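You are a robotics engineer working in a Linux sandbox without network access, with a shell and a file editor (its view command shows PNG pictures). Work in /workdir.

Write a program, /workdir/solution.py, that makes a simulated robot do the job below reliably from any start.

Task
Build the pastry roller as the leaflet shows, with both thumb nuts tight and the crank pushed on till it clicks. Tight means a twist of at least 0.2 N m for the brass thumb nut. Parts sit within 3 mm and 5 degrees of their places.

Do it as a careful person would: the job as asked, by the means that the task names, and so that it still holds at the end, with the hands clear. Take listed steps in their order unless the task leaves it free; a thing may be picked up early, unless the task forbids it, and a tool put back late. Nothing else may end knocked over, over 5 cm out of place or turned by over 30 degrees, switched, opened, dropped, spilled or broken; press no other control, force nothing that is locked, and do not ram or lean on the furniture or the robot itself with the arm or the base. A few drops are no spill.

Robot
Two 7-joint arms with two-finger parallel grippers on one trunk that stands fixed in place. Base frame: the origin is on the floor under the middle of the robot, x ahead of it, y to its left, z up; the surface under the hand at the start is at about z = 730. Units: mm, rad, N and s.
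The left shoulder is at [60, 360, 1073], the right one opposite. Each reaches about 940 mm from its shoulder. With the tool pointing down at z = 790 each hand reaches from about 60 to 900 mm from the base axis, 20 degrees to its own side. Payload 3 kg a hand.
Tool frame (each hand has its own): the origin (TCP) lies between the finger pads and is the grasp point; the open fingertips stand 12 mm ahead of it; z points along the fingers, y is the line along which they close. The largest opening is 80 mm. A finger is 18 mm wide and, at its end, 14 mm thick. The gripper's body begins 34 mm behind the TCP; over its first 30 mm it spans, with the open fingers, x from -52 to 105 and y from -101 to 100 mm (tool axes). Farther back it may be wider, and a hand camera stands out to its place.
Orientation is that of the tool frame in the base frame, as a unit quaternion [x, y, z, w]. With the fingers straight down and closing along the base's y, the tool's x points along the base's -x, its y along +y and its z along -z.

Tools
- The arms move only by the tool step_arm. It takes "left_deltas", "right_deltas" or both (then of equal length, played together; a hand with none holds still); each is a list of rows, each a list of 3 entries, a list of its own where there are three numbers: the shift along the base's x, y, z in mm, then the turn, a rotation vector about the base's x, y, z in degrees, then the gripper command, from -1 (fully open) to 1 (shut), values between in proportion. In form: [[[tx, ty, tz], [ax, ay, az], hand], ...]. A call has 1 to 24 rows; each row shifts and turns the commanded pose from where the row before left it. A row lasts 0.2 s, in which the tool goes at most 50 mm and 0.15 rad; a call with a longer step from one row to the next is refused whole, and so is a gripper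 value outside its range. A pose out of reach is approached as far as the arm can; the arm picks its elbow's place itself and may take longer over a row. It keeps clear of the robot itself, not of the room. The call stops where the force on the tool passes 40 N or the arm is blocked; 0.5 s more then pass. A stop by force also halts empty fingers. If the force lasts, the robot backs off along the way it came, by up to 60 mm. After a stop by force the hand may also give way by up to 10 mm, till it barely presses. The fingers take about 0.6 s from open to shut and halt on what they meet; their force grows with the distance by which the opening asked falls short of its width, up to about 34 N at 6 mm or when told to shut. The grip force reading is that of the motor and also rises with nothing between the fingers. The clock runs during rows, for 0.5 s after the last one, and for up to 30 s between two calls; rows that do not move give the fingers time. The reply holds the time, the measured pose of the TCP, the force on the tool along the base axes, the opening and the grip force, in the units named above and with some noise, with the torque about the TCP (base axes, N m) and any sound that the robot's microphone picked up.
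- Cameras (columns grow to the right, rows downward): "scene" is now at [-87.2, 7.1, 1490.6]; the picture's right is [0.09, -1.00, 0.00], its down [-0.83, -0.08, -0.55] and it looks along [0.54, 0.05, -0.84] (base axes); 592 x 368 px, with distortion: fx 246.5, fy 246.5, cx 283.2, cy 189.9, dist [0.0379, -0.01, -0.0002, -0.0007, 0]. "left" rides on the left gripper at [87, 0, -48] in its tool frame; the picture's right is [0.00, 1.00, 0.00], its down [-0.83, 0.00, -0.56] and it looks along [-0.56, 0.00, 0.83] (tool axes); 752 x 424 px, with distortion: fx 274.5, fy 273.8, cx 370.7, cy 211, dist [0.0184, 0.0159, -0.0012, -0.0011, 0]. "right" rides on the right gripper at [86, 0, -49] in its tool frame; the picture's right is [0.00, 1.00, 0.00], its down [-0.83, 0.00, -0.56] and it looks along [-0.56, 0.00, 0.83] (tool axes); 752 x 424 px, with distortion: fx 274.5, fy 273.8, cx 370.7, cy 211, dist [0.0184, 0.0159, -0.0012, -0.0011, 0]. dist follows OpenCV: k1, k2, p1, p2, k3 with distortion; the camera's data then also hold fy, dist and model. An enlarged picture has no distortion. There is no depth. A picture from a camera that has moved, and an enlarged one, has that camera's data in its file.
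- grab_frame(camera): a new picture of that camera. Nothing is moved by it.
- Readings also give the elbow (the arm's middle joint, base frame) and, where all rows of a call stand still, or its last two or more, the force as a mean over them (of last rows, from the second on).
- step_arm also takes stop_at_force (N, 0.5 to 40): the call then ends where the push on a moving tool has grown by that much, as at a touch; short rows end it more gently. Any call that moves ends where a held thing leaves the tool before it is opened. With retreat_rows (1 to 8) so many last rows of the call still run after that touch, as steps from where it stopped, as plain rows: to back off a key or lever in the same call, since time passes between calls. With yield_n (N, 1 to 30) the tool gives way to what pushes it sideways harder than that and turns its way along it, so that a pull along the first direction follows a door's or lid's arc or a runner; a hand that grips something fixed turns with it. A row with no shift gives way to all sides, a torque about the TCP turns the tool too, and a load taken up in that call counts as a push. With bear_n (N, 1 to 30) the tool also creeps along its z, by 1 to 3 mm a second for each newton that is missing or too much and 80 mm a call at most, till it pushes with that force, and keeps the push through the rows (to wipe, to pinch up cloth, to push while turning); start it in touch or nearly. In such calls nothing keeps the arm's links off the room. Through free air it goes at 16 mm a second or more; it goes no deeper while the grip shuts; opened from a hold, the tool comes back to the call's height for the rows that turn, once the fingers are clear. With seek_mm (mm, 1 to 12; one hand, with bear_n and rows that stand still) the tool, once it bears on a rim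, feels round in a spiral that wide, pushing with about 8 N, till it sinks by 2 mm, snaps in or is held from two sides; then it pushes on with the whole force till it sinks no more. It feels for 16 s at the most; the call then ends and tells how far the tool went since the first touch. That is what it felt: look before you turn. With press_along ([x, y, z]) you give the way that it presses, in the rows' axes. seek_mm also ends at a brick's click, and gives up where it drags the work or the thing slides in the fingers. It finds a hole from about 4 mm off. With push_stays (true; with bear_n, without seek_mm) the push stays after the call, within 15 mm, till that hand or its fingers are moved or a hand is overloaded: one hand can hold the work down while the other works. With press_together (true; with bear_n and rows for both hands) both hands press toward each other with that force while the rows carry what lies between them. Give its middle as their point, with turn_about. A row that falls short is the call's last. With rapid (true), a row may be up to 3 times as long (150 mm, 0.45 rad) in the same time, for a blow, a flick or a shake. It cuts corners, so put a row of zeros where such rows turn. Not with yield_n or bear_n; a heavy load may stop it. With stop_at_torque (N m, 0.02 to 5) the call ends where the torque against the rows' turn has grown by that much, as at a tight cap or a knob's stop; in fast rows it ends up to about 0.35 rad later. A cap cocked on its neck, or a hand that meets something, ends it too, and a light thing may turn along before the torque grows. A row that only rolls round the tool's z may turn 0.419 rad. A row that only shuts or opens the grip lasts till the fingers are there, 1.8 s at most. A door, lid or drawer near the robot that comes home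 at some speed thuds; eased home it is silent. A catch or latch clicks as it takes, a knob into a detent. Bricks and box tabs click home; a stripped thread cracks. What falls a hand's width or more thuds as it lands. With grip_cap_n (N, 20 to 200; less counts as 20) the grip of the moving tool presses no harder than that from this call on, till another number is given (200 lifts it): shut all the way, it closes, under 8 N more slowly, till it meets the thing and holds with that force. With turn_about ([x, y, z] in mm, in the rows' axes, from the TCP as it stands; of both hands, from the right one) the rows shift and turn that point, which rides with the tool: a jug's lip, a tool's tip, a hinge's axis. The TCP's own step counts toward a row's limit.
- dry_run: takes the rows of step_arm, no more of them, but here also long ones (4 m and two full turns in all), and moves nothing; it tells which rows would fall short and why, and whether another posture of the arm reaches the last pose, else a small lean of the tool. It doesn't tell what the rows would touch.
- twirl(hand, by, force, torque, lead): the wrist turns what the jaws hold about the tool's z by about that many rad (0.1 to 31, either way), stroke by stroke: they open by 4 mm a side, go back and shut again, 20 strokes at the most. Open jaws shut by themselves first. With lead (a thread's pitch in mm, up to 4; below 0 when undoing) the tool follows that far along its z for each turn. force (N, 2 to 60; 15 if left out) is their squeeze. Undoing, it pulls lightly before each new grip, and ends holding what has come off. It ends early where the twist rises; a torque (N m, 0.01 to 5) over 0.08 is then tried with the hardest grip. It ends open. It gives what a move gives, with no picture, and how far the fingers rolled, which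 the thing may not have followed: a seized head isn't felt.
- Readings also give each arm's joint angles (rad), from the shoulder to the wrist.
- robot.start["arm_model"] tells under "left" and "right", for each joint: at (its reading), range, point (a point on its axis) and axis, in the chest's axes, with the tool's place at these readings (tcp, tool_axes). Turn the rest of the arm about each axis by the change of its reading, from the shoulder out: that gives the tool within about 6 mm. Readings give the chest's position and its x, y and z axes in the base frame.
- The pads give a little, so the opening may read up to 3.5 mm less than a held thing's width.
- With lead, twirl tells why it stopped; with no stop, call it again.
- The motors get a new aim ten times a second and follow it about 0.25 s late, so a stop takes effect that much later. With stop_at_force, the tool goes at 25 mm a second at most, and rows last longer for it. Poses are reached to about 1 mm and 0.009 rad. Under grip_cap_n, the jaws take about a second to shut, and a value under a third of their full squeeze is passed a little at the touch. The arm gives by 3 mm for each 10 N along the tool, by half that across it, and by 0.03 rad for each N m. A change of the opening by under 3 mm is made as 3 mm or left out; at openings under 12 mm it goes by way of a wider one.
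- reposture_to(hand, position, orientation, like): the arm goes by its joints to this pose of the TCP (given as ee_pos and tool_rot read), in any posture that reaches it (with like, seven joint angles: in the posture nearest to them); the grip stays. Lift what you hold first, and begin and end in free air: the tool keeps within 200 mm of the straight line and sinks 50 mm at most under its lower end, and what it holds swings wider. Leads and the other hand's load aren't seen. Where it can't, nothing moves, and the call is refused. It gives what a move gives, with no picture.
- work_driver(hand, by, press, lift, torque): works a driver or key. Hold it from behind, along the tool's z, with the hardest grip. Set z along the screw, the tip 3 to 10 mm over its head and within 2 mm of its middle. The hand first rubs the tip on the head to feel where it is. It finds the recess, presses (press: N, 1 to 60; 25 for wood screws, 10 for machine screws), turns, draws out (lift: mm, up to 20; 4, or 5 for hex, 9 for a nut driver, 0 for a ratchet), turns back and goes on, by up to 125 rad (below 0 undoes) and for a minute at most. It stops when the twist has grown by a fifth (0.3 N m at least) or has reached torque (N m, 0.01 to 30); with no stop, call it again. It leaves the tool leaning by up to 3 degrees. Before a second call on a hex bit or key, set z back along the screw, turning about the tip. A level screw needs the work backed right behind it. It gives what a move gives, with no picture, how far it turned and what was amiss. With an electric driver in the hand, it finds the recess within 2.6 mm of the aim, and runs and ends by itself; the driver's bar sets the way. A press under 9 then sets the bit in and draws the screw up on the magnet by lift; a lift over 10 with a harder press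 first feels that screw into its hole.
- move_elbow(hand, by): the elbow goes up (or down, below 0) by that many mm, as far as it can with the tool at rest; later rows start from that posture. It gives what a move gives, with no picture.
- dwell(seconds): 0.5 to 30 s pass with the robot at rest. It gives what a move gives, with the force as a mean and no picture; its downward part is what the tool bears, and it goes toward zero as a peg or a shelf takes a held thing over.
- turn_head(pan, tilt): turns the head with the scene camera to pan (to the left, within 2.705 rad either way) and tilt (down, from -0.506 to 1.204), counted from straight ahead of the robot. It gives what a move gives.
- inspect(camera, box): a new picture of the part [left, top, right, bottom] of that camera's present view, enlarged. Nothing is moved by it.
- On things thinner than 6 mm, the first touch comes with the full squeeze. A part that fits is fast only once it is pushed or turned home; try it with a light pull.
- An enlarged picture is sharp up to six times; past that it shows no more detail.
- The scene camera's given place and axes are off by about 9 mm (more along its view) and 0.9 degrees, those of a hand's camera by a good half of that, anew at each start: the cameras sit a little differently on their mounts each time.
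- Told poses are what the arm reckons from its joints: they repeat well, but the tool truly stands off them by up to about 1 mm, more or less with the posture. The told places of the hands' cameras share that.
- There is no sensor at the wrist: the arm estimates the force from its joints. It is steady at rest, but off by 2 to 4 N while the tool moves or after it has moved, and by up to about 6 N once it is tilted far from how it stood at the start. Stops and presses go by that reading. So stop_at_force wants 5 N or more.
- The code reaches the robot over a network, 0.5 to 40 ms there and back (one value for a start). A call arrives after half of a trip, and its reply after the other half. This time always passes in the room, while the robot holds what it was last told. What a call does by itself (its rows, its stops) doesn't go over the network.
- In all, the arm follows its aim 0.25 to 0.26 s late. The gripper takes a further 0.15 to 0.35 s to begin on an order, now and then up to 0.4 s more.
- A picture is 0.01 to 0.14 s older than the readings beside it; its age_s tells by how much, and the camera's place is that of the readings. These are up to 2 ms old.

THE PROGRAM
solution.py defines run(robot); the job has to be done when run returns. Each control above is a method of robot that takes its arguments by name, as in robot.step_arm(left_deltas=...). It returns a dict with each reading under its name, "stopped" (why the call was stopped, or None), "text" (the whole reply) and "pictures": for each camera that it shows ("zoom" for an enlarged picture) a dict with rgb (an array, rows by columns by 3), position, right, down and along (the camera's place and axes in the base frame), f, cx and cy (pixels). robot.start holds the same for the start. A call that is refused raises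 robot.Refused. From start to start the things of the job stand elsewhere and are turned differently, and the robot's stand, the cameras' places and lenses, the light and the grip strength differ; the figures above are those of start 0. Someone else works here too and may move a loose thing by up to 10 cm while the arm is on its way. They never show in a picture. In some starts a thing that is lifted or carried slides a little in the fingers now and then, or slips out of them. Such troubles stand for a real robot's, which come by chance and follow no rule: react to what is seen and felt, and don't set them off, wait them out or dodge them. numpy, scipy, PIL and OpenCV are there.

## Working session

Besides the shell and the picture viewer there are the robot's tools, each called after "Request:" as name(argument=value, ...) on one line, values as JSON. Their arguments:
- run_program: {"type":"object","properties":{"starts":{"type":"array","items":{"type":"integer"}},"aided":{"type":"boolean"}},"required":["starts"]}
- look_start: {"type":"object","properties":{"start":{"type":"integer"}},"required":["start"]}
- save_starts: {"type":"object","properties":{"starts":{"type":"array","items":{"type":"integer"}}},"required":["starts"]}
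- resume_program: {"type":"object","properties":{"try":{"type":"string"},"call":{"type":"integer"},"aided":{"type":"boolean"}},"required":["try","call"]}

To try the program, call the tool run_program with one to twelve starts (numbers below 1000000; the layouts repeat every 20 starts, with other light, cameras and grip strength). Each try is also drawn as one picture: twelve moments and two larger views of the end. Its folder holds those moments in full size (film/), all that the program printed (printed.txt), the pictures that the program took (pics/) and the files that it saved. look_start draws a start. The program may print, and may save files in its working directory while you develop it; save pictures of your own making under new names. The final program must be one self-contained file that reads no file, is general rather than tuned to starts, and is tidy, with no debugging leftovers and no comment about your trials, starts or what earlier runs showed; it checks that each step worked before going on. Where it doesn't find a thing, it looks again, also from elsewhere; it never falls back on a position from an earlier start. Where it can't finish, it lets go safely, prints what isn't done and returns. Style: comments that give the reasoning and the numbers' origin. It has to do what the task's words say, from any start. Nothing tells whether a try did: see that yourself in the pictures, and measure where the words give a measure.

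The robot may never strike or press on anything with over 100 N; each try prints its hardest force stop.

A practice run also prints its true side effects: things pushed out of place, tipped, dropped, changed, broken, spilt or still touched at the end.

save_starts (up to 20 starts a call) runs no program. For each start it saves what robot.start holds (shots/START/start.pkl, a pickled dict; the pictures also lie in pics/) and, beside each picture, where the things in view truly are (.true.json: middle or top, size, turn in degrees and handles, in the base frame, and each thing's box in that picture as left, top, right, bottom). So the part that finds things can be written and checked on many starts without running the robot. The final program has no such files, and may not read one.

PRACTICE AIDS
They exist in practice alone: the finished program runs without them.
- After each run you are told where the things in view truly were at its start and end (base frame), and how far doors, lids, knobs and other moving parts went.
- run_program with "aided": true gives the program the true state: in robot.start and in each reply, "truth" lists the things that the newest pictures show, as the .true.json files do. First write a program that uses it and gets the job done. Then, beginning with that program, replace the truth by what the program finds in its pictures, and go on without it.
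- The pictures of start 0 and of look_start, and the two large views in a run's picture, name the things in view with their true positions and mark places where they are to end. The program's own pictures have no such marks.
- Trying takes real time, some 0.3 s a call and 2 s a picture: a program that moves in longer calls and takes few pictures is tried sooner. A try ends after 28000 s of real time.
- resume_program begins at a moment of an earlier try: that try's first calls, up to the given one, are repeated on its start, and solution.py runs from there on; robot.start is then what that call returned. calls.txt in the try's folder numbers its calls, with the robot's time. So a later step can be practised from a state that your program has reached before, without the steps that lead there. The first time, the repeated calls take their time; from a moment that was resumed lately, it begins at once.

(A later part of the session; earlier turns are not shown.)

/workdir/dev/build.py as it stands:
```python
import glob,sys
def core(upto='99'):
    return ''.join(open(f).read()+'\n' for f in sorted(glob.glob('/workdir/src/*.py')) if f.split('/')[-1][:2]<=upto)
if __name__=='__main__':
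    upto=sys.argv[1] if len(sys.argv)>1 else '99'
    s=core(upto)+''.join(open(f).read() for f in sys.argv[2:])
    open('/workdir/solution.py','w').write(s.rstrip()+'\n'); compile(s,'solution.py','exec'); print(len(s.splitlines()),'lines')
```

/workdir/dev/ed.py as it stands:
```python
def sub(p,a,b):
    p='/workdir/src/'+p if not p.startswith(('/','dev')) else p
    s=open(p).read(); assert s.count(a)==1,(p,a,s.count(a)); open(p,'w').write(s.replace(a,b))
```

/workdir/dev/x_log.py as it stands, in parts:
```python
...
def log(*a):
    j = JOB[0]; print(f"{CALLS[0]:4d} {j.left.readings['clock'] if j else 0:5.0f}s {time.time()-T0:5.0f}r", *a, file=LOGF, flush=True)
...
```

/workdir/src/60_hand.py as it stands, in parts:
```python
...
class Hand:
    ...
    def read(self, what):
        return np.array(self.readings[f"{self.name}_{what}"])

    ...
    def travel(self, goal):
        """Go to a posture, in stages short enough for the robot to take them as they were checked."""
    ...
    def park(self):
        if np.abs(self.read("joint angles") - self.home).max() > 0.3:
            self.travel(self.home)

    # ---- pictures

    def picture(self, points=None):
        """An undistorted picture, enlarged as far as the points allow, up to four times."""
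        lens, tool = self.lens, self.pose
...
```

```bash
cd /workdir; cat > dev/lg.sh <<'E'
#!/bin/bash
# short log: lg.sh run [from] [to]
awk -v a=${2:-0} -v b=${3:-99999} '$1+0>=a && $1+0<=b' /workdir/runs/$1*/log.txt | sed -E 's/ +[0-9]+s +[0-9]+r / /; s/the force on the tool changed by as much as was asked; the commanded pose now/FEEL/; s/ block//g; s/bronze seat/bronze/; s/white spacer/white/; s/black cover/black/; s/ +/ /g; s/\[ /[/g; s/ \]/]/g' | cut -c1-${W:-170}
E
chmod +x dev/lg.sh; dev/lg.sh 020_start1 98 620 | grep -v ckpt
```

```text
 102 load [0.1 0. -0.1] [0. 0.4 -0.2] edges 0.82 fits 1 w 18.0
 102 slide_in True miss [59.4 1. 0.4] F [-1.7 0.6 -0.9]
 105 sought left bronze [-1.3 0.5 0.5] edges 0.75 [105]
 105 plan bronze [498.9 -148.1 751.4] right w 58 lean 10 cost 2.0 -> right bronze seat
 113 locate bronze [498.7 -147.8 751.6] tilt 0 edges 0.74 [109, 113]
 113 plan bronze [498.7 -147.8 751.6] right w 58 lean 0 cost 2.1 -> right bronze seat
 120 taken w 57.7 look edges 0.83
 123 load [-1.2 0.4 -0.] [-0.1 -0.5 0.] edges 0.79 fits 1 w 57.7
 124 base [-2.6 0.5 0.1] [-0.1 0.1 0.4] edges 0.68
 128 load [0.8 -0.2 -0.2] [-0.1 0.1 -0.] edges 0.76 fits 1 w 57.7
 128 slide_in True miss [63.7 0.6 0.4] F [-1.4 5.1 3.7]
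 131 sought right bronze [-2.4 0.5 0.9] edges 0.71 [131]
 131 plan wooden roller [611.2 261.7 758.2] left w 40 lean 10 cost 1.2 -> wooden roller
 136 locate wooden roller [611.5 262.2 758.4] tilt 0 edges 0.56 [134, 136]
 136 plan wooden roller [611.5 262.2 758.4] left w 40 lean 10 cost 1.2 -> wooden roller
 145 taken w 39.7 look edges 0.51
 148 load [-1.2 0.3 -0.5] [-0. 0.2 -0.1] edges 0.62 fits 1 w 39.7
 149 base [2.6 -1.3 0.8] [-0. -0.4 -0.7] edges 0.43
 152 load [0. 0.3 -0.2] [0. -0.1 0.2] edges 0.59 fits 1 w 39.7
 153 base [0.1 -0.3 -0.9] [-0. 0.2 -0.1] edges 0.48
 156 load [-0.3 0.1 -0.1] [0. -0.5 0.1] edges 0.54 fits 1 w 39.7
 156 slide_in True miss [1.7 0.4 0.8] F [-1.2 0.5 -1.2]
 159 sought wooden roller [0.8 0.6 0.9] edges 0.61 [159]
 159 plan white [385.4 -34.6 758.9] left w 18 lean 0 cost 0.7 -> left white spacer
 166 locate white [387.7 -35.3 758.9] tilt 0 edges 0.68 [162, 166]
 166 plan white [387.7 -35.3 758.9] left w 18 lean 0 cost 0.7 -> left white spacer
 175 taken w 17.7 look edges 0.83
 178 load [-0.8 -0.5 0.2] [0.4 0. 0.1] edges 0.74 fits 1 w 17.7
 179 base [0. 0.9 -0.1] [0.2 0.2 0.3] edges 0.75
 184 load [0.1 0.1 -0.3] [0. 0.5 0.] edges 0.78 fits 1 w 17.7
 184 slide_in True miss [21.3 0.5 0.3] F [-1.7 0.9 0.1]
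 187 sought left white [0.4 0.7 0.3] edges 0.75 [187]
 187 plan white [466.7 -424. 756.1] right w 18 lean 2 cost 0.6 -> right white spacer
 195 locate white [466.6 -423.6 756.] tilt 12 edges 0.72 [191, 195]
 195 plan white [466.6 -423.6 756.] right w 18 lean 2 cost 0.6 -> right white spacer
 202 taken w 17.7 look edges 0.82
 206 load [-0.5 -0.7 0.] [-0.5 0. 0.2] edges 0.78 fits 1 w 17.7
 207 base [-2. 0. 1.] [-0.4 0.2 0.6] edges 0.67
 209 * step_arm right stopped in row 16 (right hand): FEEL [525.6 -62.8 910.1] [-1.3 2.1 1.7] 
 210 load [-0.2 -0.2 -0.] [0.2 0.1 -0.] edges 0.78 fits 1 w 17.7
 210 slide_in False miss [89.9 0.4 0.2] F [-1.3 2.1 1.7]
 213 load [0.4 0.1 0.1] [0.1 0.1 0.1] edges 0.77 fits 1 w 17.7
 214 base [0. -0.1 0.] [0. -0.1 0.] edges 0.63
 216 * step_arm right stopped in row 16 (right hand): FEEL [525.7 -62.5 909.6] [-1.1 1.5 2.6] 
 217 load [-0.6 0.1 -0.4] [-0. -0.1 -0.] edges 0.78 fits 1 w 17.7
 217 slide_in False miss [89.7 0.4 0.4] F [-1.1 1.5 2.6]
 220 load [0.2 -0.1 0.3] [-0. -0.1 -0.] edges 0.77 fits 1 w 17.7
 221 base [-0.1 0. 0.1] [-0. -0. -0.] edges 0.64
 223 * step_arm right stopped in row 14 (right hand): FEEL [526.6 -61.9 911.] [-1.8 2. 1.6] 
 224 load [0. 0. -0.3] [0.1 0.1 -0.] edges 0.78 fits 1 w 17.7
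 224 slide_in False miss [90.9 1.3 0.2] F [-1.8 2. 1.6]
 227 load [0.2 0.1 0.] [-0.1 0.1 0.1] edges 0.78 fits 1 w 17.7
 228 base [0.1 0.1 0.1] [0. 0.1 0.] edges 0.64
 233 load [-0.4 -0.1 -0.] [0.1 -0. 0.] edges 0.85 fits 1 w 17.7
 233 slide_in True miss [24.9 1.2 0.4] F [-0.5 1.2 1.4]
 236 sought right white [-0.5 0.4 0.8] edges 0.75 [236]
 236 plan steel roller [521. 262.4 757.6] left w 40 lean 0 cost 0.8 -> steel roller
 242 locate steel roller [521.6 262.4 758.1] tilt 0 edges 0.44 [240, 242]
 242 plan steel roller [521.6 262.4 758.1] left w 40 lean 0 cost 0.8 -> steel roller
 249 taken w 39.7 look edges 0.42
 252 load [0. 0.7 -0.6] [-0. -0.4 0.1] edges 0.45 fits 31 w 39.7
 253 base [2.8 -0.4 -0.3] [0.3 -0.4 0.8] edges 0.44
 256 load [-0.1 0. 0.3] [-0. 0.4 0.] edges 0.47 fits 1 w 39.7
 257 base [-1.1 -0.2 -0.2] [-0. 0. -2.] edges 0.34
 260 load [-0.8 -0.3 -0.1] [0. -0.2 -0.1] edges 0.46 fits 1 w 39.7
 260 slide_in True miss [1.7 0.7 0.5] F [-2.4 -1. -3.6]
 263 sought steel roller [0. 0.5 0.9] edges 0.55 [263]
 263 plan black [653. -367.8 751.3] right w 18 lean 0 cost 0.8 -> right black cover
 271 locate black [653. -366.9 750.4] tilt 0 edges 0.75 [267, 271]
 271 plan black [653. -366.9 750.4] right w 18 lean 0 cost 0.8 -> right black cover
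 280 taken w 17.7 look edges 0.84
 281 !! TROUBLE in seat the black has slipped out
 282 sought right black [1.8 0.5 1.8] edges 0.23 [282]
 286 sought right black [-2.5 1.3 0.6] edges 0.23 [284, 286]
 326 base [0. 0.3 0.3] [-0. 0.2 0.5] edges 0.67
 326 survey top pl [388 246 739]; crank [394 -307 749]; black [685 -295 743] tilt 180; black [343 -113 750]; thumb [533 -397 747]; thumb [385 -244 748]
 326 plan black [342.7 -112.7 750.4] left w 18 lean 0 cost 0.8 -> right black cover
 335 locate black [345.2 -112.9 751.4] tilt 0 edges 0.71 [331, 335]
 335 plan black [345.2 -112.9 751.4] left w 18 lean 0 cost 0.7 -> right black cover
 345 taken w 17.7 look edges 0.87
 349 load [0.8 0.7 1.4] [0.2 -0.4 0.8] edges 0.77 fits 1 w 17.7
 350 base [-0.7 -0.3 -0.5] [0.1 0.3 -0.1] edges 0.56
 352 * step_arm left stopped in row 16 (left hand): FEEL l [524.4 -63. 894.9] [-1. 0.2 0.] 
 353 load [-0.2 -0.1 -0.2] [-0.2 0.1 -0.1] edges 0.80 fits 1 w 17.7
 353 slide_in False miss [48.3 0.6 0.3] F [-1. 0.2 0.]
 356 load [0.1 0.1 -0.] [-0. -0.2 0.1] edges 0.78 fits 1 w 17.7
 357 base [-0.1 0.1 0.1] [-0. 0. 0.] edges 0.54
 361 load [0.5 0.4 -0.8] [-0.1 -1. -0.3] edges 0.72 fits 1 w 17.7
 361 slide_in True miss [10. 0.9 1.4] F [-0.5 0.7 0.3]
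 364 sought right black [-1.3 0.5 0.4] edges 0.78 [364]
 364 plan black [685.4 -295.2 743.1] right w 58 lean 30 cost 4.8 -> ASIDE
 373 locate black [685.6 -294.2 742.2] tilt 180 edges 0.81 [369, 373]
 373 plan black [685.6 -294.2 742.2] right w 58 lean 30 cost 4.9 -> ASIDE
 383 taken w 57.4 look edges 0.83
 390 laid [528.9 -224.1 747.]
 390 plan black [528.9 -224.1 747.] right w 58 lean 30 cost 5.4 -> ASIDE
 398 locate black [530. -224.1 746.3] tilt 90 edges 0.73 [394, 398]
 398 plan black [530. -224.1 746.3] right w 58 lean 30 cost 5.6 -> ASIDE
 408 taken w 57.4 look edges 0.83
 415 laid [528.8 -224.2 751.]
 415 plan black [528.8 -224.2 751.] right w 18 lean 0 cost 0.7 -> left black cover
 423 locate black [530.1 -226.7 750.3] tilt 0 edges 0.73 [419, 423]
 423 plan black [530.1 -226.7 750.3] right w 18 lean 0 cost 0.8 -> left black cover
 426 !! TROUBLE in take the black doesn't lie as it did
 426 plan black [530.1 -226.7 750.3] right w 18 lean 0 cost 1.1 -> left black cover
 432 locate black [532.8 -236.9 767.] tilt 90 edges 0.01 [428, 432]
 432 !! TROUBLE in examine the black isn't where it was
 455 base [-1. 0.2 0.5] [-0.3 -0.2 0.6] edges 0.71
 455 survey top pl [388 246 739]; crank [391 -308 750]; black [458 -282 751]; thumb [533 -397 748]; thumb [385 -244 748]
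 455 plan black [457.9 -282.4 751.4] right w 18 lean 0 cost 0.9 -> left black cover
 462 locate black [457.8 -282. 750.6] tilt 0 edges 0.74 [458, 462]
 462 plan black [457.8 -282. 750.6] right w 18 lean 0 cost 0.9 -> left black cover
 471 taken w 17.7 look edges 0.85
 471 !! TROUBLE in seat the black has slipped out
 472 sought left black [0.2 0. 0.] edges 0.17 [472]
 478 sought left black [8.5 0.2 2.5] edges 0.32 [475, 478]
 518 base [2. 0.1 -0.1] [0.2 -0.1 -0.6] edges 0.68
 518 survey top pl [388 245 739]; crank [393 -307 749]; black [441 -264 747] tilt 90; thumb [533 -397 748]; thumb [385 -244 748]
 518 plan black [441.4 -263.5 746.9] left w 58 lean 30 cost 5.2 -> ASIDE
 528 locate black [444. -264.2 746.9] tilt 90 edges 0.75 [524, 528]
 528 plan black [444. -264.2 746.9] left w 58 lean 30 cost 5.2 -> ASIDE
 537 taken w 57.4 look edges 0.80
 543 laid [360.7 -124.5 751.]
 543 plan black [360.7 -124.5 751.] left w 18 lean 0 cost 0.7 -> left black cover
 551 locate black [361.1 -128.2 750.8] tilt 1 edges 0.78 [547, 551]
 551 plan black [361.1 -128.2 750.8] left w 18 lean 1 cost 0.8 -> left black cover
 561 taken w 17.7 look edges 0.86
 565 load [-1.7 -0.4 0.2] [0.1 -0.3 0.1] edges 0.83 fits 1 w 17.7
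 566 base [0.4 0.2 -1.] [0.1 -0. 0.2] edges 0.67
 570 load [0.3 -0.1 -0.3] [-0.1 0.1 0.1] edges 0.79 fits 1 w 17.7
 570 slide_in True miss [13.5 0.7 0.2] F [2.2 0.7 2.]
 573 sought left black [-0.5 0.5 0.7] edges 0.68 [573]
 573 plan top plate [388.4 245.4 739.2] right w 13 lean 0 cost 0.9 -> top plate
 580 locate top plate [386.1 246.9 737.7] tilt 0 edges 0.70 [577, 580]
 580 plan top plate [386.1 246.9 737.7] right w 13 lean 0 cost 0.9 -> top plate
 588 taken w 13.9 look edges 0.79
 591 load [-0.6 0.3 3.8] [0. -0.5 0.] edges 0.73 fits 1 w 13.6
 592 !! TROUBLE in follow_base the base isn't seen where it was
 598 laid [571.9 -247.6 738.]
 598 plan top plate [571.9 -247.6 738.] right w 13 lean 0 cost 0.7 -> top plate
 602 locate top plate [571.8 -248. 738.] tilt 0 edges 0.72 [600, 602]
 602 plan top plate [571.8 -248. 738.] right w 13 lean 0 cost 0.7 -> top plate
 610 taken w 13.6 look edges 0.75
 613 load [-0.1 0.6 1.2] [-0.4 -0.1 -0.] edges 0.75 fits 1 w 13.6
 614 !! TROUBLE in follow_base the base isn't seen where it was
 620 laid [571.6 -247.4 738.]
 620 plan top plate [571.6 -247.4 738.] right w 13 lean 0 cost 0.7 -> top plate
```

```bash
cd /workdir; export OMP_NUM_THREADS=1; python - <<'E'
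exec(open('dev/ed.py').read())
sub('60_hand.py','''        if np.abs(self.read("joint angles") - self.home).max() > 0.3:
            self.travel(self.home)
''','''        if np.abs(self.read("joint angles") - self.home).max() > 0.3:
            stays, self.other.stays = self.other.stays, True
            try:
                self.travel(self.home)
            finally:
                self.other.stays = stays
''')
E
python dev/tr.py 020_start1 252 253 256 257 591 592
```

```text
(no output)
```

View /tmp/a.png

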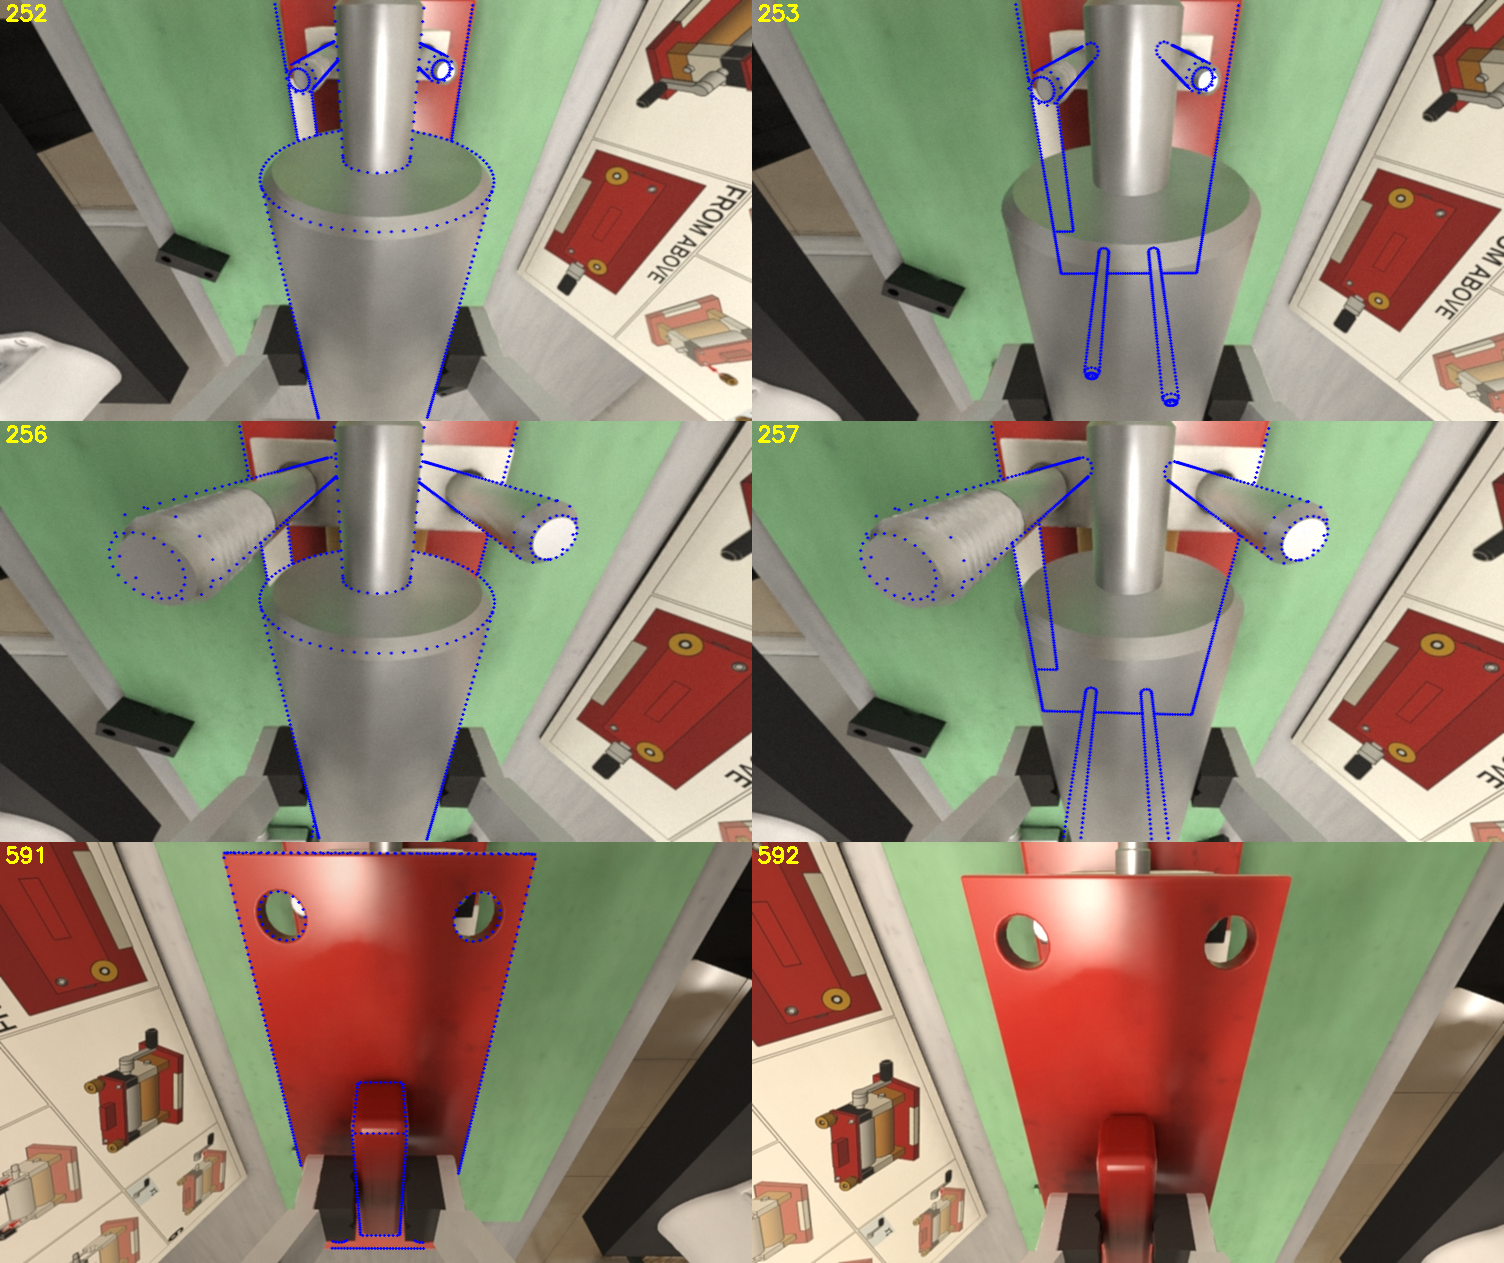

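```bash
cd /workdir; cat > solution.py <<'E'
import numpy as np
def run(robot):
    h='right'; r=robot.start; p0=np.array(r[h+'_ee_pos']); print('p0',p0,r[h+'_ft_force'])
    def go(d,n,**k): return robot.step_arm(right_deltas=[[(np.array(d,float)/n).tolist(),[0,0,0],1]]*n,**k)
    def to(p,r):
        for _ in range(2): r=go(p-np.array(r[h+'_ee_pos']),2)
        return r
    for dx,dy in [(0,0),(-.7,0),(-1.4,0),(-2.1,0),(-2.8,0),(.7,0),(1.4,0),(-.7,.7),(-.7,1.4),(-.7,2.1),(-.7,-.7),(-.7,-1.4),(-.7,-2.1)]:
        r=to(p0+[dx,dy,-8],r); a=np.array(r[h+'_ee_pos'])-p0; f0=np.array(r[h+'_ft_force'])
        r=go([0,0,-18],12,stop_at_force=13); b=np.array(r[h+'_ee_pos'])-p0
        print(a.round(1),'->',b.round(1),(np.array(r[h+'_ft_force'])-f0).round(1),(r['stopped'] or '')[:18],r[h+'_width'])
        r=go([0,0,-8-b[2]],3)
        if r[h+'_width']<10 or r['stopped']: print(r['stopped']); break
E
sed -n 205,210p runs/020_start1/calls.txt
```

```text
205 308.9 s reposture_to
206 308.9 s inspect
207 308.9 s inspect
208 309.7 s step_arm
209 313.5 s step_arm
210 313.5 s inspect
```

Request:
resume_program(try="020_start1", call=208)

```text
start 1: the program ran to its end; ended at 383 s after 52 calls; force stops 0; side effects: roller mid0 is still touched; picture: runs/021_start1/film.png
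truly, at the start (base frame, mm): bronze seat block middle [500.0, -149.0, 752.0], turned -96.0 degrees; bronze seat block middle [362.0, -189.0, 752.0], turned -126.0 degrees; white spacer block middle [467.0, -425.0, 757.0], turned -168.0 degrees; white spacer block middle [387.0, -35.0, 759.0], turned 154.0 degrees; black cover block middle [344.0, -113.0, 751.0], turned 58.0 degrees; black cover block middle [654.0, -369.0, 751.0], turned -48.0 degrees; wooden roller middle [611.0, 262.0, 758.0], turned -180.0 degrees; steel drive roller middle [521.0, 251.0, 758.0], turned 180.0 degrees; red top plate middle [388.0, 246.0, 750.0], turned 137.0 degrees; brass thumb nut middle [534.0, -398.0, 748.0], turned -144.0 degrees; brass thumb nut middle [386.0, -244.0, 748.0], turned -1.0 degrees; roller crank middle [422.0, -341.0, 749.0], turned 0.0 degrees; roller base middle [525.0, 7.0, 806.0], turned -90.0 degrees; green prep board middle [495.0, -13.0, 737.0], turned -90.0 degrees; roller leaflet middle [791.0, 63.0, 863.0], turned -91.0 degrees
truly, at the end (base frame, mm): bronze seat block middle [526.0, -63.0, 768.0], turned -90.0 degrees; bronze seat block middle [525.0, 77.0, 768.0], turned -90.0 degrees; white spacer block middle [527.0, -65.0, 902.0], turned 90.0 degrees; white spacer block middle [525.0, 78.0, 803.0], turned -90.0 degrees; black cover block middle [344.0, -113.0, 751.0], turned 58.0 degrees; black cover block middle [654.0, -369.0, 751.0], turned -48.0 degrees; wooden roller middle [525.0, 8.0, 782.0], turned -180.0 degrees; steel drive roller middle [521.0, 251.0, 758.0], turned 180.0 degrees; red top plate middle [388.0, 246.0, 750.0], turned 137.0 degrees; brass thumb nut middle [534.0, -398.0, 748.0], turned -144.0 degrees; brass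 thumb nut middle [386.0, -244.0, 748.0], turned -1.0 degrees; roller crank middle [422.0, -341.0, 749.0], turned 0.0 degrees; roller base middle [525.0, 7.0, 806.0], turned -90.0 degrees; green prep board middle [495.0, -13.0, 737.0], turned -90.0 degrees; roller leaflet middle [791.0, 63.0, 863.0], turned -91.0 degrees
p0 [525.9 -62.7 926.5] [-0.6, 1.4, 0.6]
[-0.9 -0.2 -8. ] -> [ -0.6  -0.1 -16.9] [ 0.5 -0.5  0.2] stopped in row 11  17.7
[-0.1 -1.  -7.7] -> [ -0.1  -0.2 -16.3] [-0.9 -2.   0.4] stopped in row 11  17.7
[-1.5  0.3 -8. ] -> [ -1.8   0.2 -26.1] [ 0.5 -1.2  3.5]  17.7
[-2.5  0.1 -8.2] -> [ -2.5  -0.1 -26.5] [ 0.  -1.4  1.4]  17.7
[-2.5 -0.1 -7.7] -> [ -2.7  -0.3 -26.7] [0.9 1.1 2.5]  17.7
[ 0.8 -0.2 -8.3] -> [  0.4  -0.1 -15.8] [0.6 0.4 1.5] stopped in row 10  17.7
[ 1.4 -0.4 -8.3] -> [  1.5  -0.6 -14.7] [ 1.4 -1.8  2.2] stopped in row 9 ( 17.7
[-1.   0.9 -7.9] -> [ -0.8   1.1 -17. ] [-0.6 -0.7 -1.8] stopped in row 11  17.7
[-1.3  1.4 -7.6] -> [ -1.    1.1 -17. ] [0.5 1.3 2.9] stopped in row 10  17.7
[-0.5  2.3 -7.8] -> [ -0.3   1.4 -16.6] [-1.9  1.4  1.5] stopped in row 10  17.7
[-0.8 -0.6 -7.6] -> [ -1.2  -0.5 -17.4] [ 1.  -2.5 -1. ] stopped in row 11  17.7
[-0.8 -2.2 -7.2] -> [ -0.2  -1.6 -16.5] [ 0.3 -0.6  1.3] stopped in row 11  17.7
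[-0.9 -2.4 -8.2] -> [ -0.6  -1.2 -16.7] [-0.2  0.1 -0.3] stopped in row 11  17.7
```

```bash
cd /workdir && ls && wc -l src/*.py dev/*.py && cat src/10_geometry.py src/20_things.py
```

```text
dev
pics
runs
shots
solution.py
src
start0
   184 src/10_geometry.py
   159 src/20_things.py
   194 src/30_fit.py
   203 src/40_find.py
    97 src/45_world.py
    75 src/50_arm.py
   294 src/60_hand.py
   188 src/70_plan.py
   340 src/80_job.py
     7 dev/build.py
    32 dev/data.py
     3 dev/ed.py
    37 dev/h0.py
    50 dev/h1.py
    26 dev/ikfit.py
    31 dev/layouts.py
    43 dev/measure.py
    13 dev/mont.py
    40 dev/shapefit.py
    36 dev/shapes2.py
    14 dev/t_arm.py
    19 dev/t_col.py
    15 dev/t_find.py
    19 dev/t_parts.py
    28 dev/t_plan.py
    13 dev/t_show.py
    24 dev/t_why.py
    35 dev/tr.py
    24 dev/util.py
    54 dev/x_collect.py
    97 dev/x_log.py
  2394 total
import itertools
import math

import cv2
import numpy as np
from scipy.spatial.transform import Rotation

# ---------------------------------------------------------------- frames

X, Y, Z = np.eye(3)


def unit(v):
    return v / np.linalg.norm(v, axis=-1, keepdims=True)


def spin(rotvec):
    return cv2.Rodrigues(np.asarray(rotvec, float))[0]


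def turn(axis, degrees):
    return spin(np.asarray(axis) * math.radians(degrees))


def rotvec(R):
    return Rotation.from_matrix(R).as_rotvec()


def angle(a, b):
    """Degrees between two directions."""
    return math.degrees(math.atan2(np.linalg.norm(np.cross(a, b)), np.dot(a, b)))


def frame(p=(0, 0, 0), R=np.eye(3)):
    T = np.eye(4)
    T[:3, :3], T[:3, 3] = R, p
    return T


def inverse(T):
    return np.linalg.inv(T)


def carry(T, points):
    """Points moved by a pose; a stack of poses gives a stack of results."""
    shift = T[:3, 3] if T.ndim == 2 else T[:, None, :3, 3]
    return np.asarray(points, float) @ np.swapaxes(T[..., :3, :3], -1, -2) + shift


def shifted(T, by):
    """A pose moved without turning; stacks of poses or of shifts give a stack."""
    by = np.asarray(by, float)
    out = T + np.zeros(by.shape[:-1] + (4, 4))
    out[..., :3, 3] += by
    return out


def backed(tools, by):
    """Tools drawn back along their fingers."""
    return shifted(tools, -by * tools[..., :3, 2])


def lean_of(tools):
    """Degrees by which tools point away from straight down."""
    return np.degrees(np.arccos(np.clip(-tools[..., 2, 2], -1, 1)))


def downward(yaw, lean=0.0):
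    """A tool that points down; a lean above 0 raises the side with the camera."""
    return turn(Z, yaw) @ turn(Y, lean) @ np.diag([-1.0, 1.0, -1.0])


def heading(v):
    return math.degrees(math.atan2(v[1], v[0]))


def span(a, b, step):
    """Evenly spaced values from a to b, both ends included, at most a step apart."""
    return np.linspace(a, b, max(2, math.ceil(np.linalg.norm(np.subtract(b, a)) / step) + 1))


# ---------------------------------------------------------------- solids


class Box:
    def __init__(self, x, y, z):
        self.low, self.high = np.array([x, y, z], float).T

    def distance(self, p):
        d = np.abs(p - (self.low + self.high) / 2) - (self.high - self.low) / 2
        return np.linalg.norm(np.maximum(d, 0), axis=-1) + np.minimum(d.max(-1), 0)

    def hides(self, p, ray):
        """Whether the solid lies between each point p and p + ray."""
        ray = np.where(np.abs(ray) < 1e-9, 1e-9, ray)
        a, b = (self.low + 0.1 - p) / ray, (self.high - 0.1 - p) / ray
        return np.maximum(np.minimum(a, b).max(1), 0) < np.minimum(np.maximum(a, b).min(1), 1)

    def corners(self):
        return np.array(list(itertools.product(*zip(self.low, self.high))))

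    def edges(self, step):
        return [line(a, b, step) for a, b in itertools.combinations(self.corners(), 2) if np.count_nonzero(a - b) == 1]

    def skin(self, step):
        grid = np.array(list(itertools.product(*(span(a, b, step) for a, b in zip(self.low, self.high)))))
        return grid[self.distance(grid) > -1e-6]


class Cylinder:
    """Runs along coordinate axis number k, through the point at, from ends[0] to ends[1]."""

    def __init__(self, k, at, radius, ends):
        self.k, self.radius, self.ends = k, radius, sorted(ends)
        self.axis = np.eye(3)[k]
        self.at = np.array(at, float) * (1 - self.axis)

    def distance(self, p):
        d = np.stack([np.linalg.norm((p - self.at) * (1 - self.axis), axis=-1) - self.radius,
                      np.maximum(self.ends[0] - p[..., self.k], p[..., self.k] - self.ends[1])], -1)
        return np.linalg.norm(np.maximum(d, 0), axis=-1) + np.minimum(d.max(-1), 0)

    def hides(self, p, ray):
        o, d = (p - self.at) * (1 - self.axis), ray * (1 - self.axis)
        a, b = (d * d).sum(1) + 1e-9, (o * d).sum(1)
        root = np.sqrt(np.maximum(b * b - a * ((o * o).sum(1) - (self.radius - 0.1) ** 2), 0))
        along = np.where(np.abs(ray[:, self.k]) < 1e-9, 1e-9, ray[:, self.k])
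        s, t = (self.ends[0] + 0.1 - p[:, self.k]) / along, (self.ends[1] - 0.1 - p[:, self.k]) / along
        enter = np.maximum(np.maximum((-b - root) / a, np.minimum(s, t)), 0)
        return enter < np.minimum(np.minimum((root - b) / a, np.maximum(s, t)), 1)

    def rim(self, where, step, radius=None):
        return circle(self.at + where * self.axis, self.k, radius or self.radius, step)

    def edges(self, step):
        return [self.rim(end, step) for end in self.ends]

    def outline(self, eye, step):
        """The two lines along which the eye sees the round side end."""
        out = (eye - self.at) * (1 - self.axis)
        cos = self.radius / max(np.linalg.norm(out), self.radius + 1e-6)
        out = unit(out + 1e-9 * (1 - self.axis))
        feet = [self.at + self.radius * (cos * out + s * math.sqrt(1 - cos ** 2) * np.cross(self.axis, out)) for s in (-1, 1)]
        return [line(f + self.ends[0] * self.axis, f + self.ends[1] * self.axis, step) for f in feet]

    def skin(self, step):
        return np.vstack([self.rim(where, step)[:, :3] for where in span(*self.ends, step)])


def line(a, b, step):
    """Rows of point and tangent along a straight edge."""
    a, b = np.array(a, float), np.array(b, float)
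    n = max(1, round(np.linalg.norm(b - a) / step))
    return np.hstack([a + np.outer((np.arange(n) + 0.5) / n, b - a), np.tile(unit(b - a), (n, 1))])


def circle(centre, k, radius, step):
    u, v = np.eye(3)[(k + 1) % 3], np.eye(3)[(k + 2) % 3]
    t = np.linspace(0, 2 * np.pi, 4 * max(3, round(np.pi * radius / step / 2)), endpoint=False)[:, None]
    return np.hstack([centre + radius * (np.cos(t) * u + np.sin(t) * v), np.cos(t) * v - np.sin(t) * u])


class Shape:
    """Solids less cuts, with the edges that a camera sees of them; marks are further edges."""

    def __init__(self, solids, cuts=(), marks=(), step=2.0):
        self.solids, self.cuts, self.step = list(solids), list(cuts), step
        sharp = np.vstack([e for s in self.solids + self.cuts for e in s.edges(step)])
        self.sharp = np.vstack([sharp[np.abs(self.distance(sharp[:, :3])) < 0.05], *marks])
        self.skin = np.vstack([s.skin(max(5.0, 1.5 * step)) for s in self.solids])
        self.radius = np.linalg.norm(self.skin, axis=1).max()

    def distance(self, p):
        d = np.min([s.distance(p) for s in self.solids], 0)
        return np.max([d] + [-c.distance(p) for c in self.cuts], 0)

    def hides(self, p, eye):
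        return np.any([s.hides(p, eye - p) for s in self.solids], 0)

    def seen_from(self, eye):
        round_sides = [e for s in self.solids if isinstance(s, Cylinder) for e in s.outline(eye, self.step)]
        edges = np.vstack([self.sharp, *round_sides])
        return edges[~self.hides(edges[:, :3], eye)]


# ---------------------------------------------------------------- the hand and the parts
# All sizes are in mm, measured on the things themselves unless the robot's data give them.

TABLE, BOARD_TOP = 730.0, 738.0


def hand_solids(opening):
    """The gripper in its tool frame, with the fingers this far apart."""
    fingers = [Box((-half, half), sorted(side * (opening / 2 + np.array(y))), z) for side in (-1, 1)
               for half, y, z in ((9, (0, 14.5), (-6, 12)), (10, (6, 21), (-15, -6)), (11, (9, 26), (-35, -15)))]
    return fingers + [Box((-19, 19), (-101, 101), (-55, -35)),      # the body's narrow front
                      Box((-32, 32), (-104, 104), (-130, -55)),     # its back, with the cable
                      Box((-53, -19), (-16, 16), (-88, -50)),       # a box on the side without the camera
                      Box((-88, -32), (-30, 30), (-160, -105)),     # the last link's handle, over that box
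                      Box((32, 76), (-5, 5), (-102, -72)),          # the camera's boom
                      Box((72, 109), (-12.5, 12.5), (-89, -54))]    # the camera


def hand_probes(opening, load=None):
    """The hand's outermost points, and those of its load: a shape and its pose in the tool's frame."""
    return np.vstack([s.corners() for s in hand_solids(opening)] + ([carry(load[1], load[0].skin[::3])] if load else []))


class Grasp:
    """The tool's pose in a part's frame, the part's width there, and how little the grasp is liked."""

    def __init__(self, pose, width, cost):
        self.pose, self.width, self.cost = pose, width, cost


def pinches(closing, width, centres, cost, turns, first=-Z):
    """Grasps that close along one line and come from directions turned about it, the camera on either side."""
    grasps = []
    for centre, degrees, side in itertools.product(np.array(centres, float), turns, (1, -1)):
        y, z = side * closing, turn(closing, degrees) @ first
        grasps.append(Grasp(frame(centre, np.column_stack([np.cross(y, z), y, z])), width, cost))
    return grasps


def all_round(closing, width, centres, cost, first=-Z):
    """Such grasps from every side, each with its grasp point in the half that the hand comes to first."""
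    return [g for g in pinches(closing, width, centres, cost, range(0, 360, 10), first)
            if g.pose[:3, 3] @ g.pose[:3, 2] < 1]


class Kind:
    """A sort of thing.

    rests: the ways it can lie, as (its axis that then points up, its origin's height, the yaw
    after which it looks the same), the way it stands in the roller first.
    twins: the turns that leave it unchanged.
    patch: the point in it where its colour is.
    axis: the one about which it may be turned at will once it is built in.
    """

    def __init__(self, name, colour, shape, rests, twins=(np.eye(3),), grasps=(), count=1, patch=(0, 0, 0), axis=None):
        self.name, self.colour, self.shape, self.count, self.patch, self.axis = name, colour, shape, count, patch, axis
        self.twins = np.array([frame(R=R) for R in twins])
        self.rests = [(frame(height * Z, Rotation.align_vectors([Z], [up])[0].as_matrix()), period)
                      for up, height, period in rests]
        self.grasps = [g for g in grasps if self.fits_in_hand(g)]

    def fits_in_hand(self, grasp):
        skin = carry(inverse(grasp.pose), self.shape.skin)
        return min(s.distance(skin).min() for s in hand_solids(grasp.width + 8)) > 0.5


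def block(name, colour, height, notches):
    """An 18 x 58 bearing block with two holes for the rods; notches lists the faces (1: top) that have one."""
    h = height / 2
    cuts = [Cylinder(2, (0, y, 0), 4.7, (-h, h)) for y in (-20, 20)]
    cuts += [Cylinder(0, (0, 0, face * h), 6.5, (-9, 9)) for face in notches]
    marks = [line((-9, y, face * h), (9, y, face * h), 1) for face in notches for y in (-6.5, 6.5)]
    twins = [np.eye(3), turn(Z, 180)]
    rests = [(Z, h, 180), (X, 9, 360), (Y, 29, 360), (-Z, h, 180)]
    if len(notches) == 2:
        twins += [turn(X, 180), turn(Y, 180)]
        rests = [(Z, h, 180), (X, 9, 180), (Y, 29, 180)]
    # A grasp point 4 mm inside gives 16 mm of pad; one 1 mm outside keeps a leaning finger off the table.
    levels = (4 - h, h - 4)
    grasps = (all_round(X, 18, [(0, 0, z) for z in levels], 0)
              + all_round(X, 18, [(0, y, z) for y in (-16, 16) for z in levels] + [(0, -25, 0), (0, 25, 0)], 2)
              + all_round(Y, 58, [(0, 0, z) for z in levels], 1)
              + all_round(Y, 58, [(x, 0, z) for x in (-10, 10) for z in (0, *levels)], 2)
              + all_round(Z, height, [(x, y, 0) for x in (-10, 10) for y in (-14, 14)], 3, X))
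    return Kind(name, colour, Shape([Box((-9, 9), (-29, 29), (-h, h))], cuts, marks, 1.0), rests, twins, grasps, 2)


def roller(name, colour, shaft):
    """A roller along y; the steel one has a longer shaft toward -y, which takes the crank."""
    solids = [Cylinder(1, (0, 0, 0), 20, (-59, 59)), Cylinder(1, (0, 0, 0), 6, (60, 82.5)),
              Cylinder(1, (0, 0, 0), 6, (-87 if shaft else -82.5, -60))]
    solids += [Cylinder(1, (0, 0, 0), 5, (-103.5, -87))] * shaft
    grasps = pinches(X, 40, [(0, 0, 2)], 0, range(-30, 31, 10))
    twins = [np.eye(3)] + [turn(Z, 180)] * (not shaft)
    return Kind(name, colour, Shape(solids, step=1.5), [(Z, 20, 360 if shaft else 180)], twins, grasps, axis=Y)


def top_plate():
    holes = [Cylinder(2, (x, y, 0), 4.7, (0, 5.5)) for x in (-20, 20) for y in (-70, 70)]
    shape = Shape([Box((-29, 29), (-81, 81), (0, 5.5)), Box((-6.5, 6.5), (-25.5, 25.5), (5.5, 24))], holes, step=1.5)
    grasps = pinches(X, 13, [(0, 0, 20), (0, 0, 23)], 0, range(-40, 41, 10))
    return Kind("top plate", "red", shape, [(Z, 0, 180)], [np.eye(3), turn(Z, 180)], grasps)


def thumb_nut():
    body, collar = Cylinder(2, (0, 0, 0), 12.9, (-4, 10)), Cylinder(2, (0, 0, 0), 7, (-10, -4))
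    shape = Shape([body, collar], marks=[body.rim(10, 1, 4.5), collar.rim(-10, 1, 4.5)], step=1.0)
    twins = [turn(Z, a) for a in range(0, 360, 15)]
    middle = all_round(Y, 25.5, [(0, 0, 8.5)], 0) + pinches(Y, 25.5, [(0, 0, 12)], 1, range(-30, 31, 10))
    aside = all_round(Y, 25.5, [(x, 0, z) for x in (-6, 6) for z in (3, 8.5)] + [(0, 0, -8)], 1)
    aside += [g for g in all_round(Z, 20, [(-6, 0, 0), (6, 0, 0)], 2, X) if abs(g.pose[0, 2]) > 0.9]
    grasps = [Grasp(frame(R=R) @ g.pose, g.width, g.cost) for g in middle for R in twins[:12]]
    grasps += [Grasp(frame(R=R) @ g.pose, g.width, g.cost) for g in aside for R in twins[:12:2]]
    return Kind("thumb nut", "brass", shape, [(Z, 10, 1), (X, 12.9, 360), (-Z, 10, 1)], twins, grasps, 2, axis=Z)


def crank():
    """Its origin is the mouth of the bore, which opens toward +y."""
    hub = Cylinder(1, (0, 0, 0), 11, (-25, 0))
    solids = [hub, Box((8, 58.5), (-25, -18), (-6.7, 6.7)), Cylinder(1, (53.5, 0, 0), 11, (-62.6, -29))]
    shape = Shape(solids, marks=[hub.rim(0, 1, 7.5), circle((53.5, -66, 0), 1, 8, 1)], step=1.0)
    grasps = []
    for up in (1, -1):
        # On the hub the hand leans away from the roller, with its camera on the outside.
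        on_hub = pinches(X, 22, [(0, -7.5, 6.5 * up)], 0, [up * a for a in (15, 20)], -up * Z)
        grasps += [g for g in on_hub if g.pose[1, 0] < 0]
        grasps += pinches(Y, 7, [(27, -21.5, 7 * up)], 1, range(-20, 21, 10), -up * Z)
        grasps += pinches(X, 22, [(53.5, -42, 7 * up)], 2, range(-40, 41, 10), -up * Z)
    return Kind("crank", "dark", shape, [(Z, 11, 360), (-Z, 11, 360)], grasps=grasps, patch=(53.5, -46, 0), axis=Y)


# Heights over the base's underside. The long rods, near left and far right, are the threaded ones.
BASE_TOP, SHORT_ROD, LONG_ROD = 16.0, 123.0, 137.0


def base():
    """Its white label lies on the side -x."""
    rods = [Cylinder(2, (x, y, 0), 3.9, (BASE_TOP, (LONG_ROD if x * y < 0 else SHORT_ROD) - 2.3))
            for x in (-20, 20) for y in (-70, 70)]
    marks = [rod.rim(rod.ends[1] + 2.3, 0.7, 2.7) for rod in rods]
    marks += [line((-42.6, -50, BASE_TOP), (-42.6, 50, BASE_TOP), 2)]
    marks += [line((-42.6, y, BASE_TOP), (-56, y, BASE_TOP), 2) for y in (-50, 50)]
    # The plate's edges are rounded, so its outline is that of a slightly lower box.
    return Kind("base", "red", Shape([Box((-58, 58), (-94.3, 94.3), (3, 14.5)), *rods], marks=marks), [(Z, 0, 360)])


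SEAT = block("bronze seat block", "gold", 28, [1])
SPACER = block("white spacer block", "light", 41.5, [1, -1])
COVER = block("black cover block", "dark", 26, [-1])
WOOD, STEEL = roller("wooden roller", "gold", False), roller("steel roller", "light", True)
PLATE, NUT, CRANK, BASE = top_plate(), thumb_nut(), crank(), base()
PARTS = [WOOD, STEEL, PLATE, CRANK, SEAT, SPACER, COVER, NUT]

# The board's origin is the middle of its top. The leaflet is an A3 sheet that leans back on a stand;
# its origin is the middle of its lower edge, about level with the board's top.
BOARD = Shape([Box((-170, 170), (-400, 400), (TABLE - BOARD_TOP, 0))], step=8.0)
LEAFLET, LEAFLET_LEAN = Shape([Box((0, 0.5), (-210, 210), (0, 297))], step=6.0), turn(Y, 30)
```

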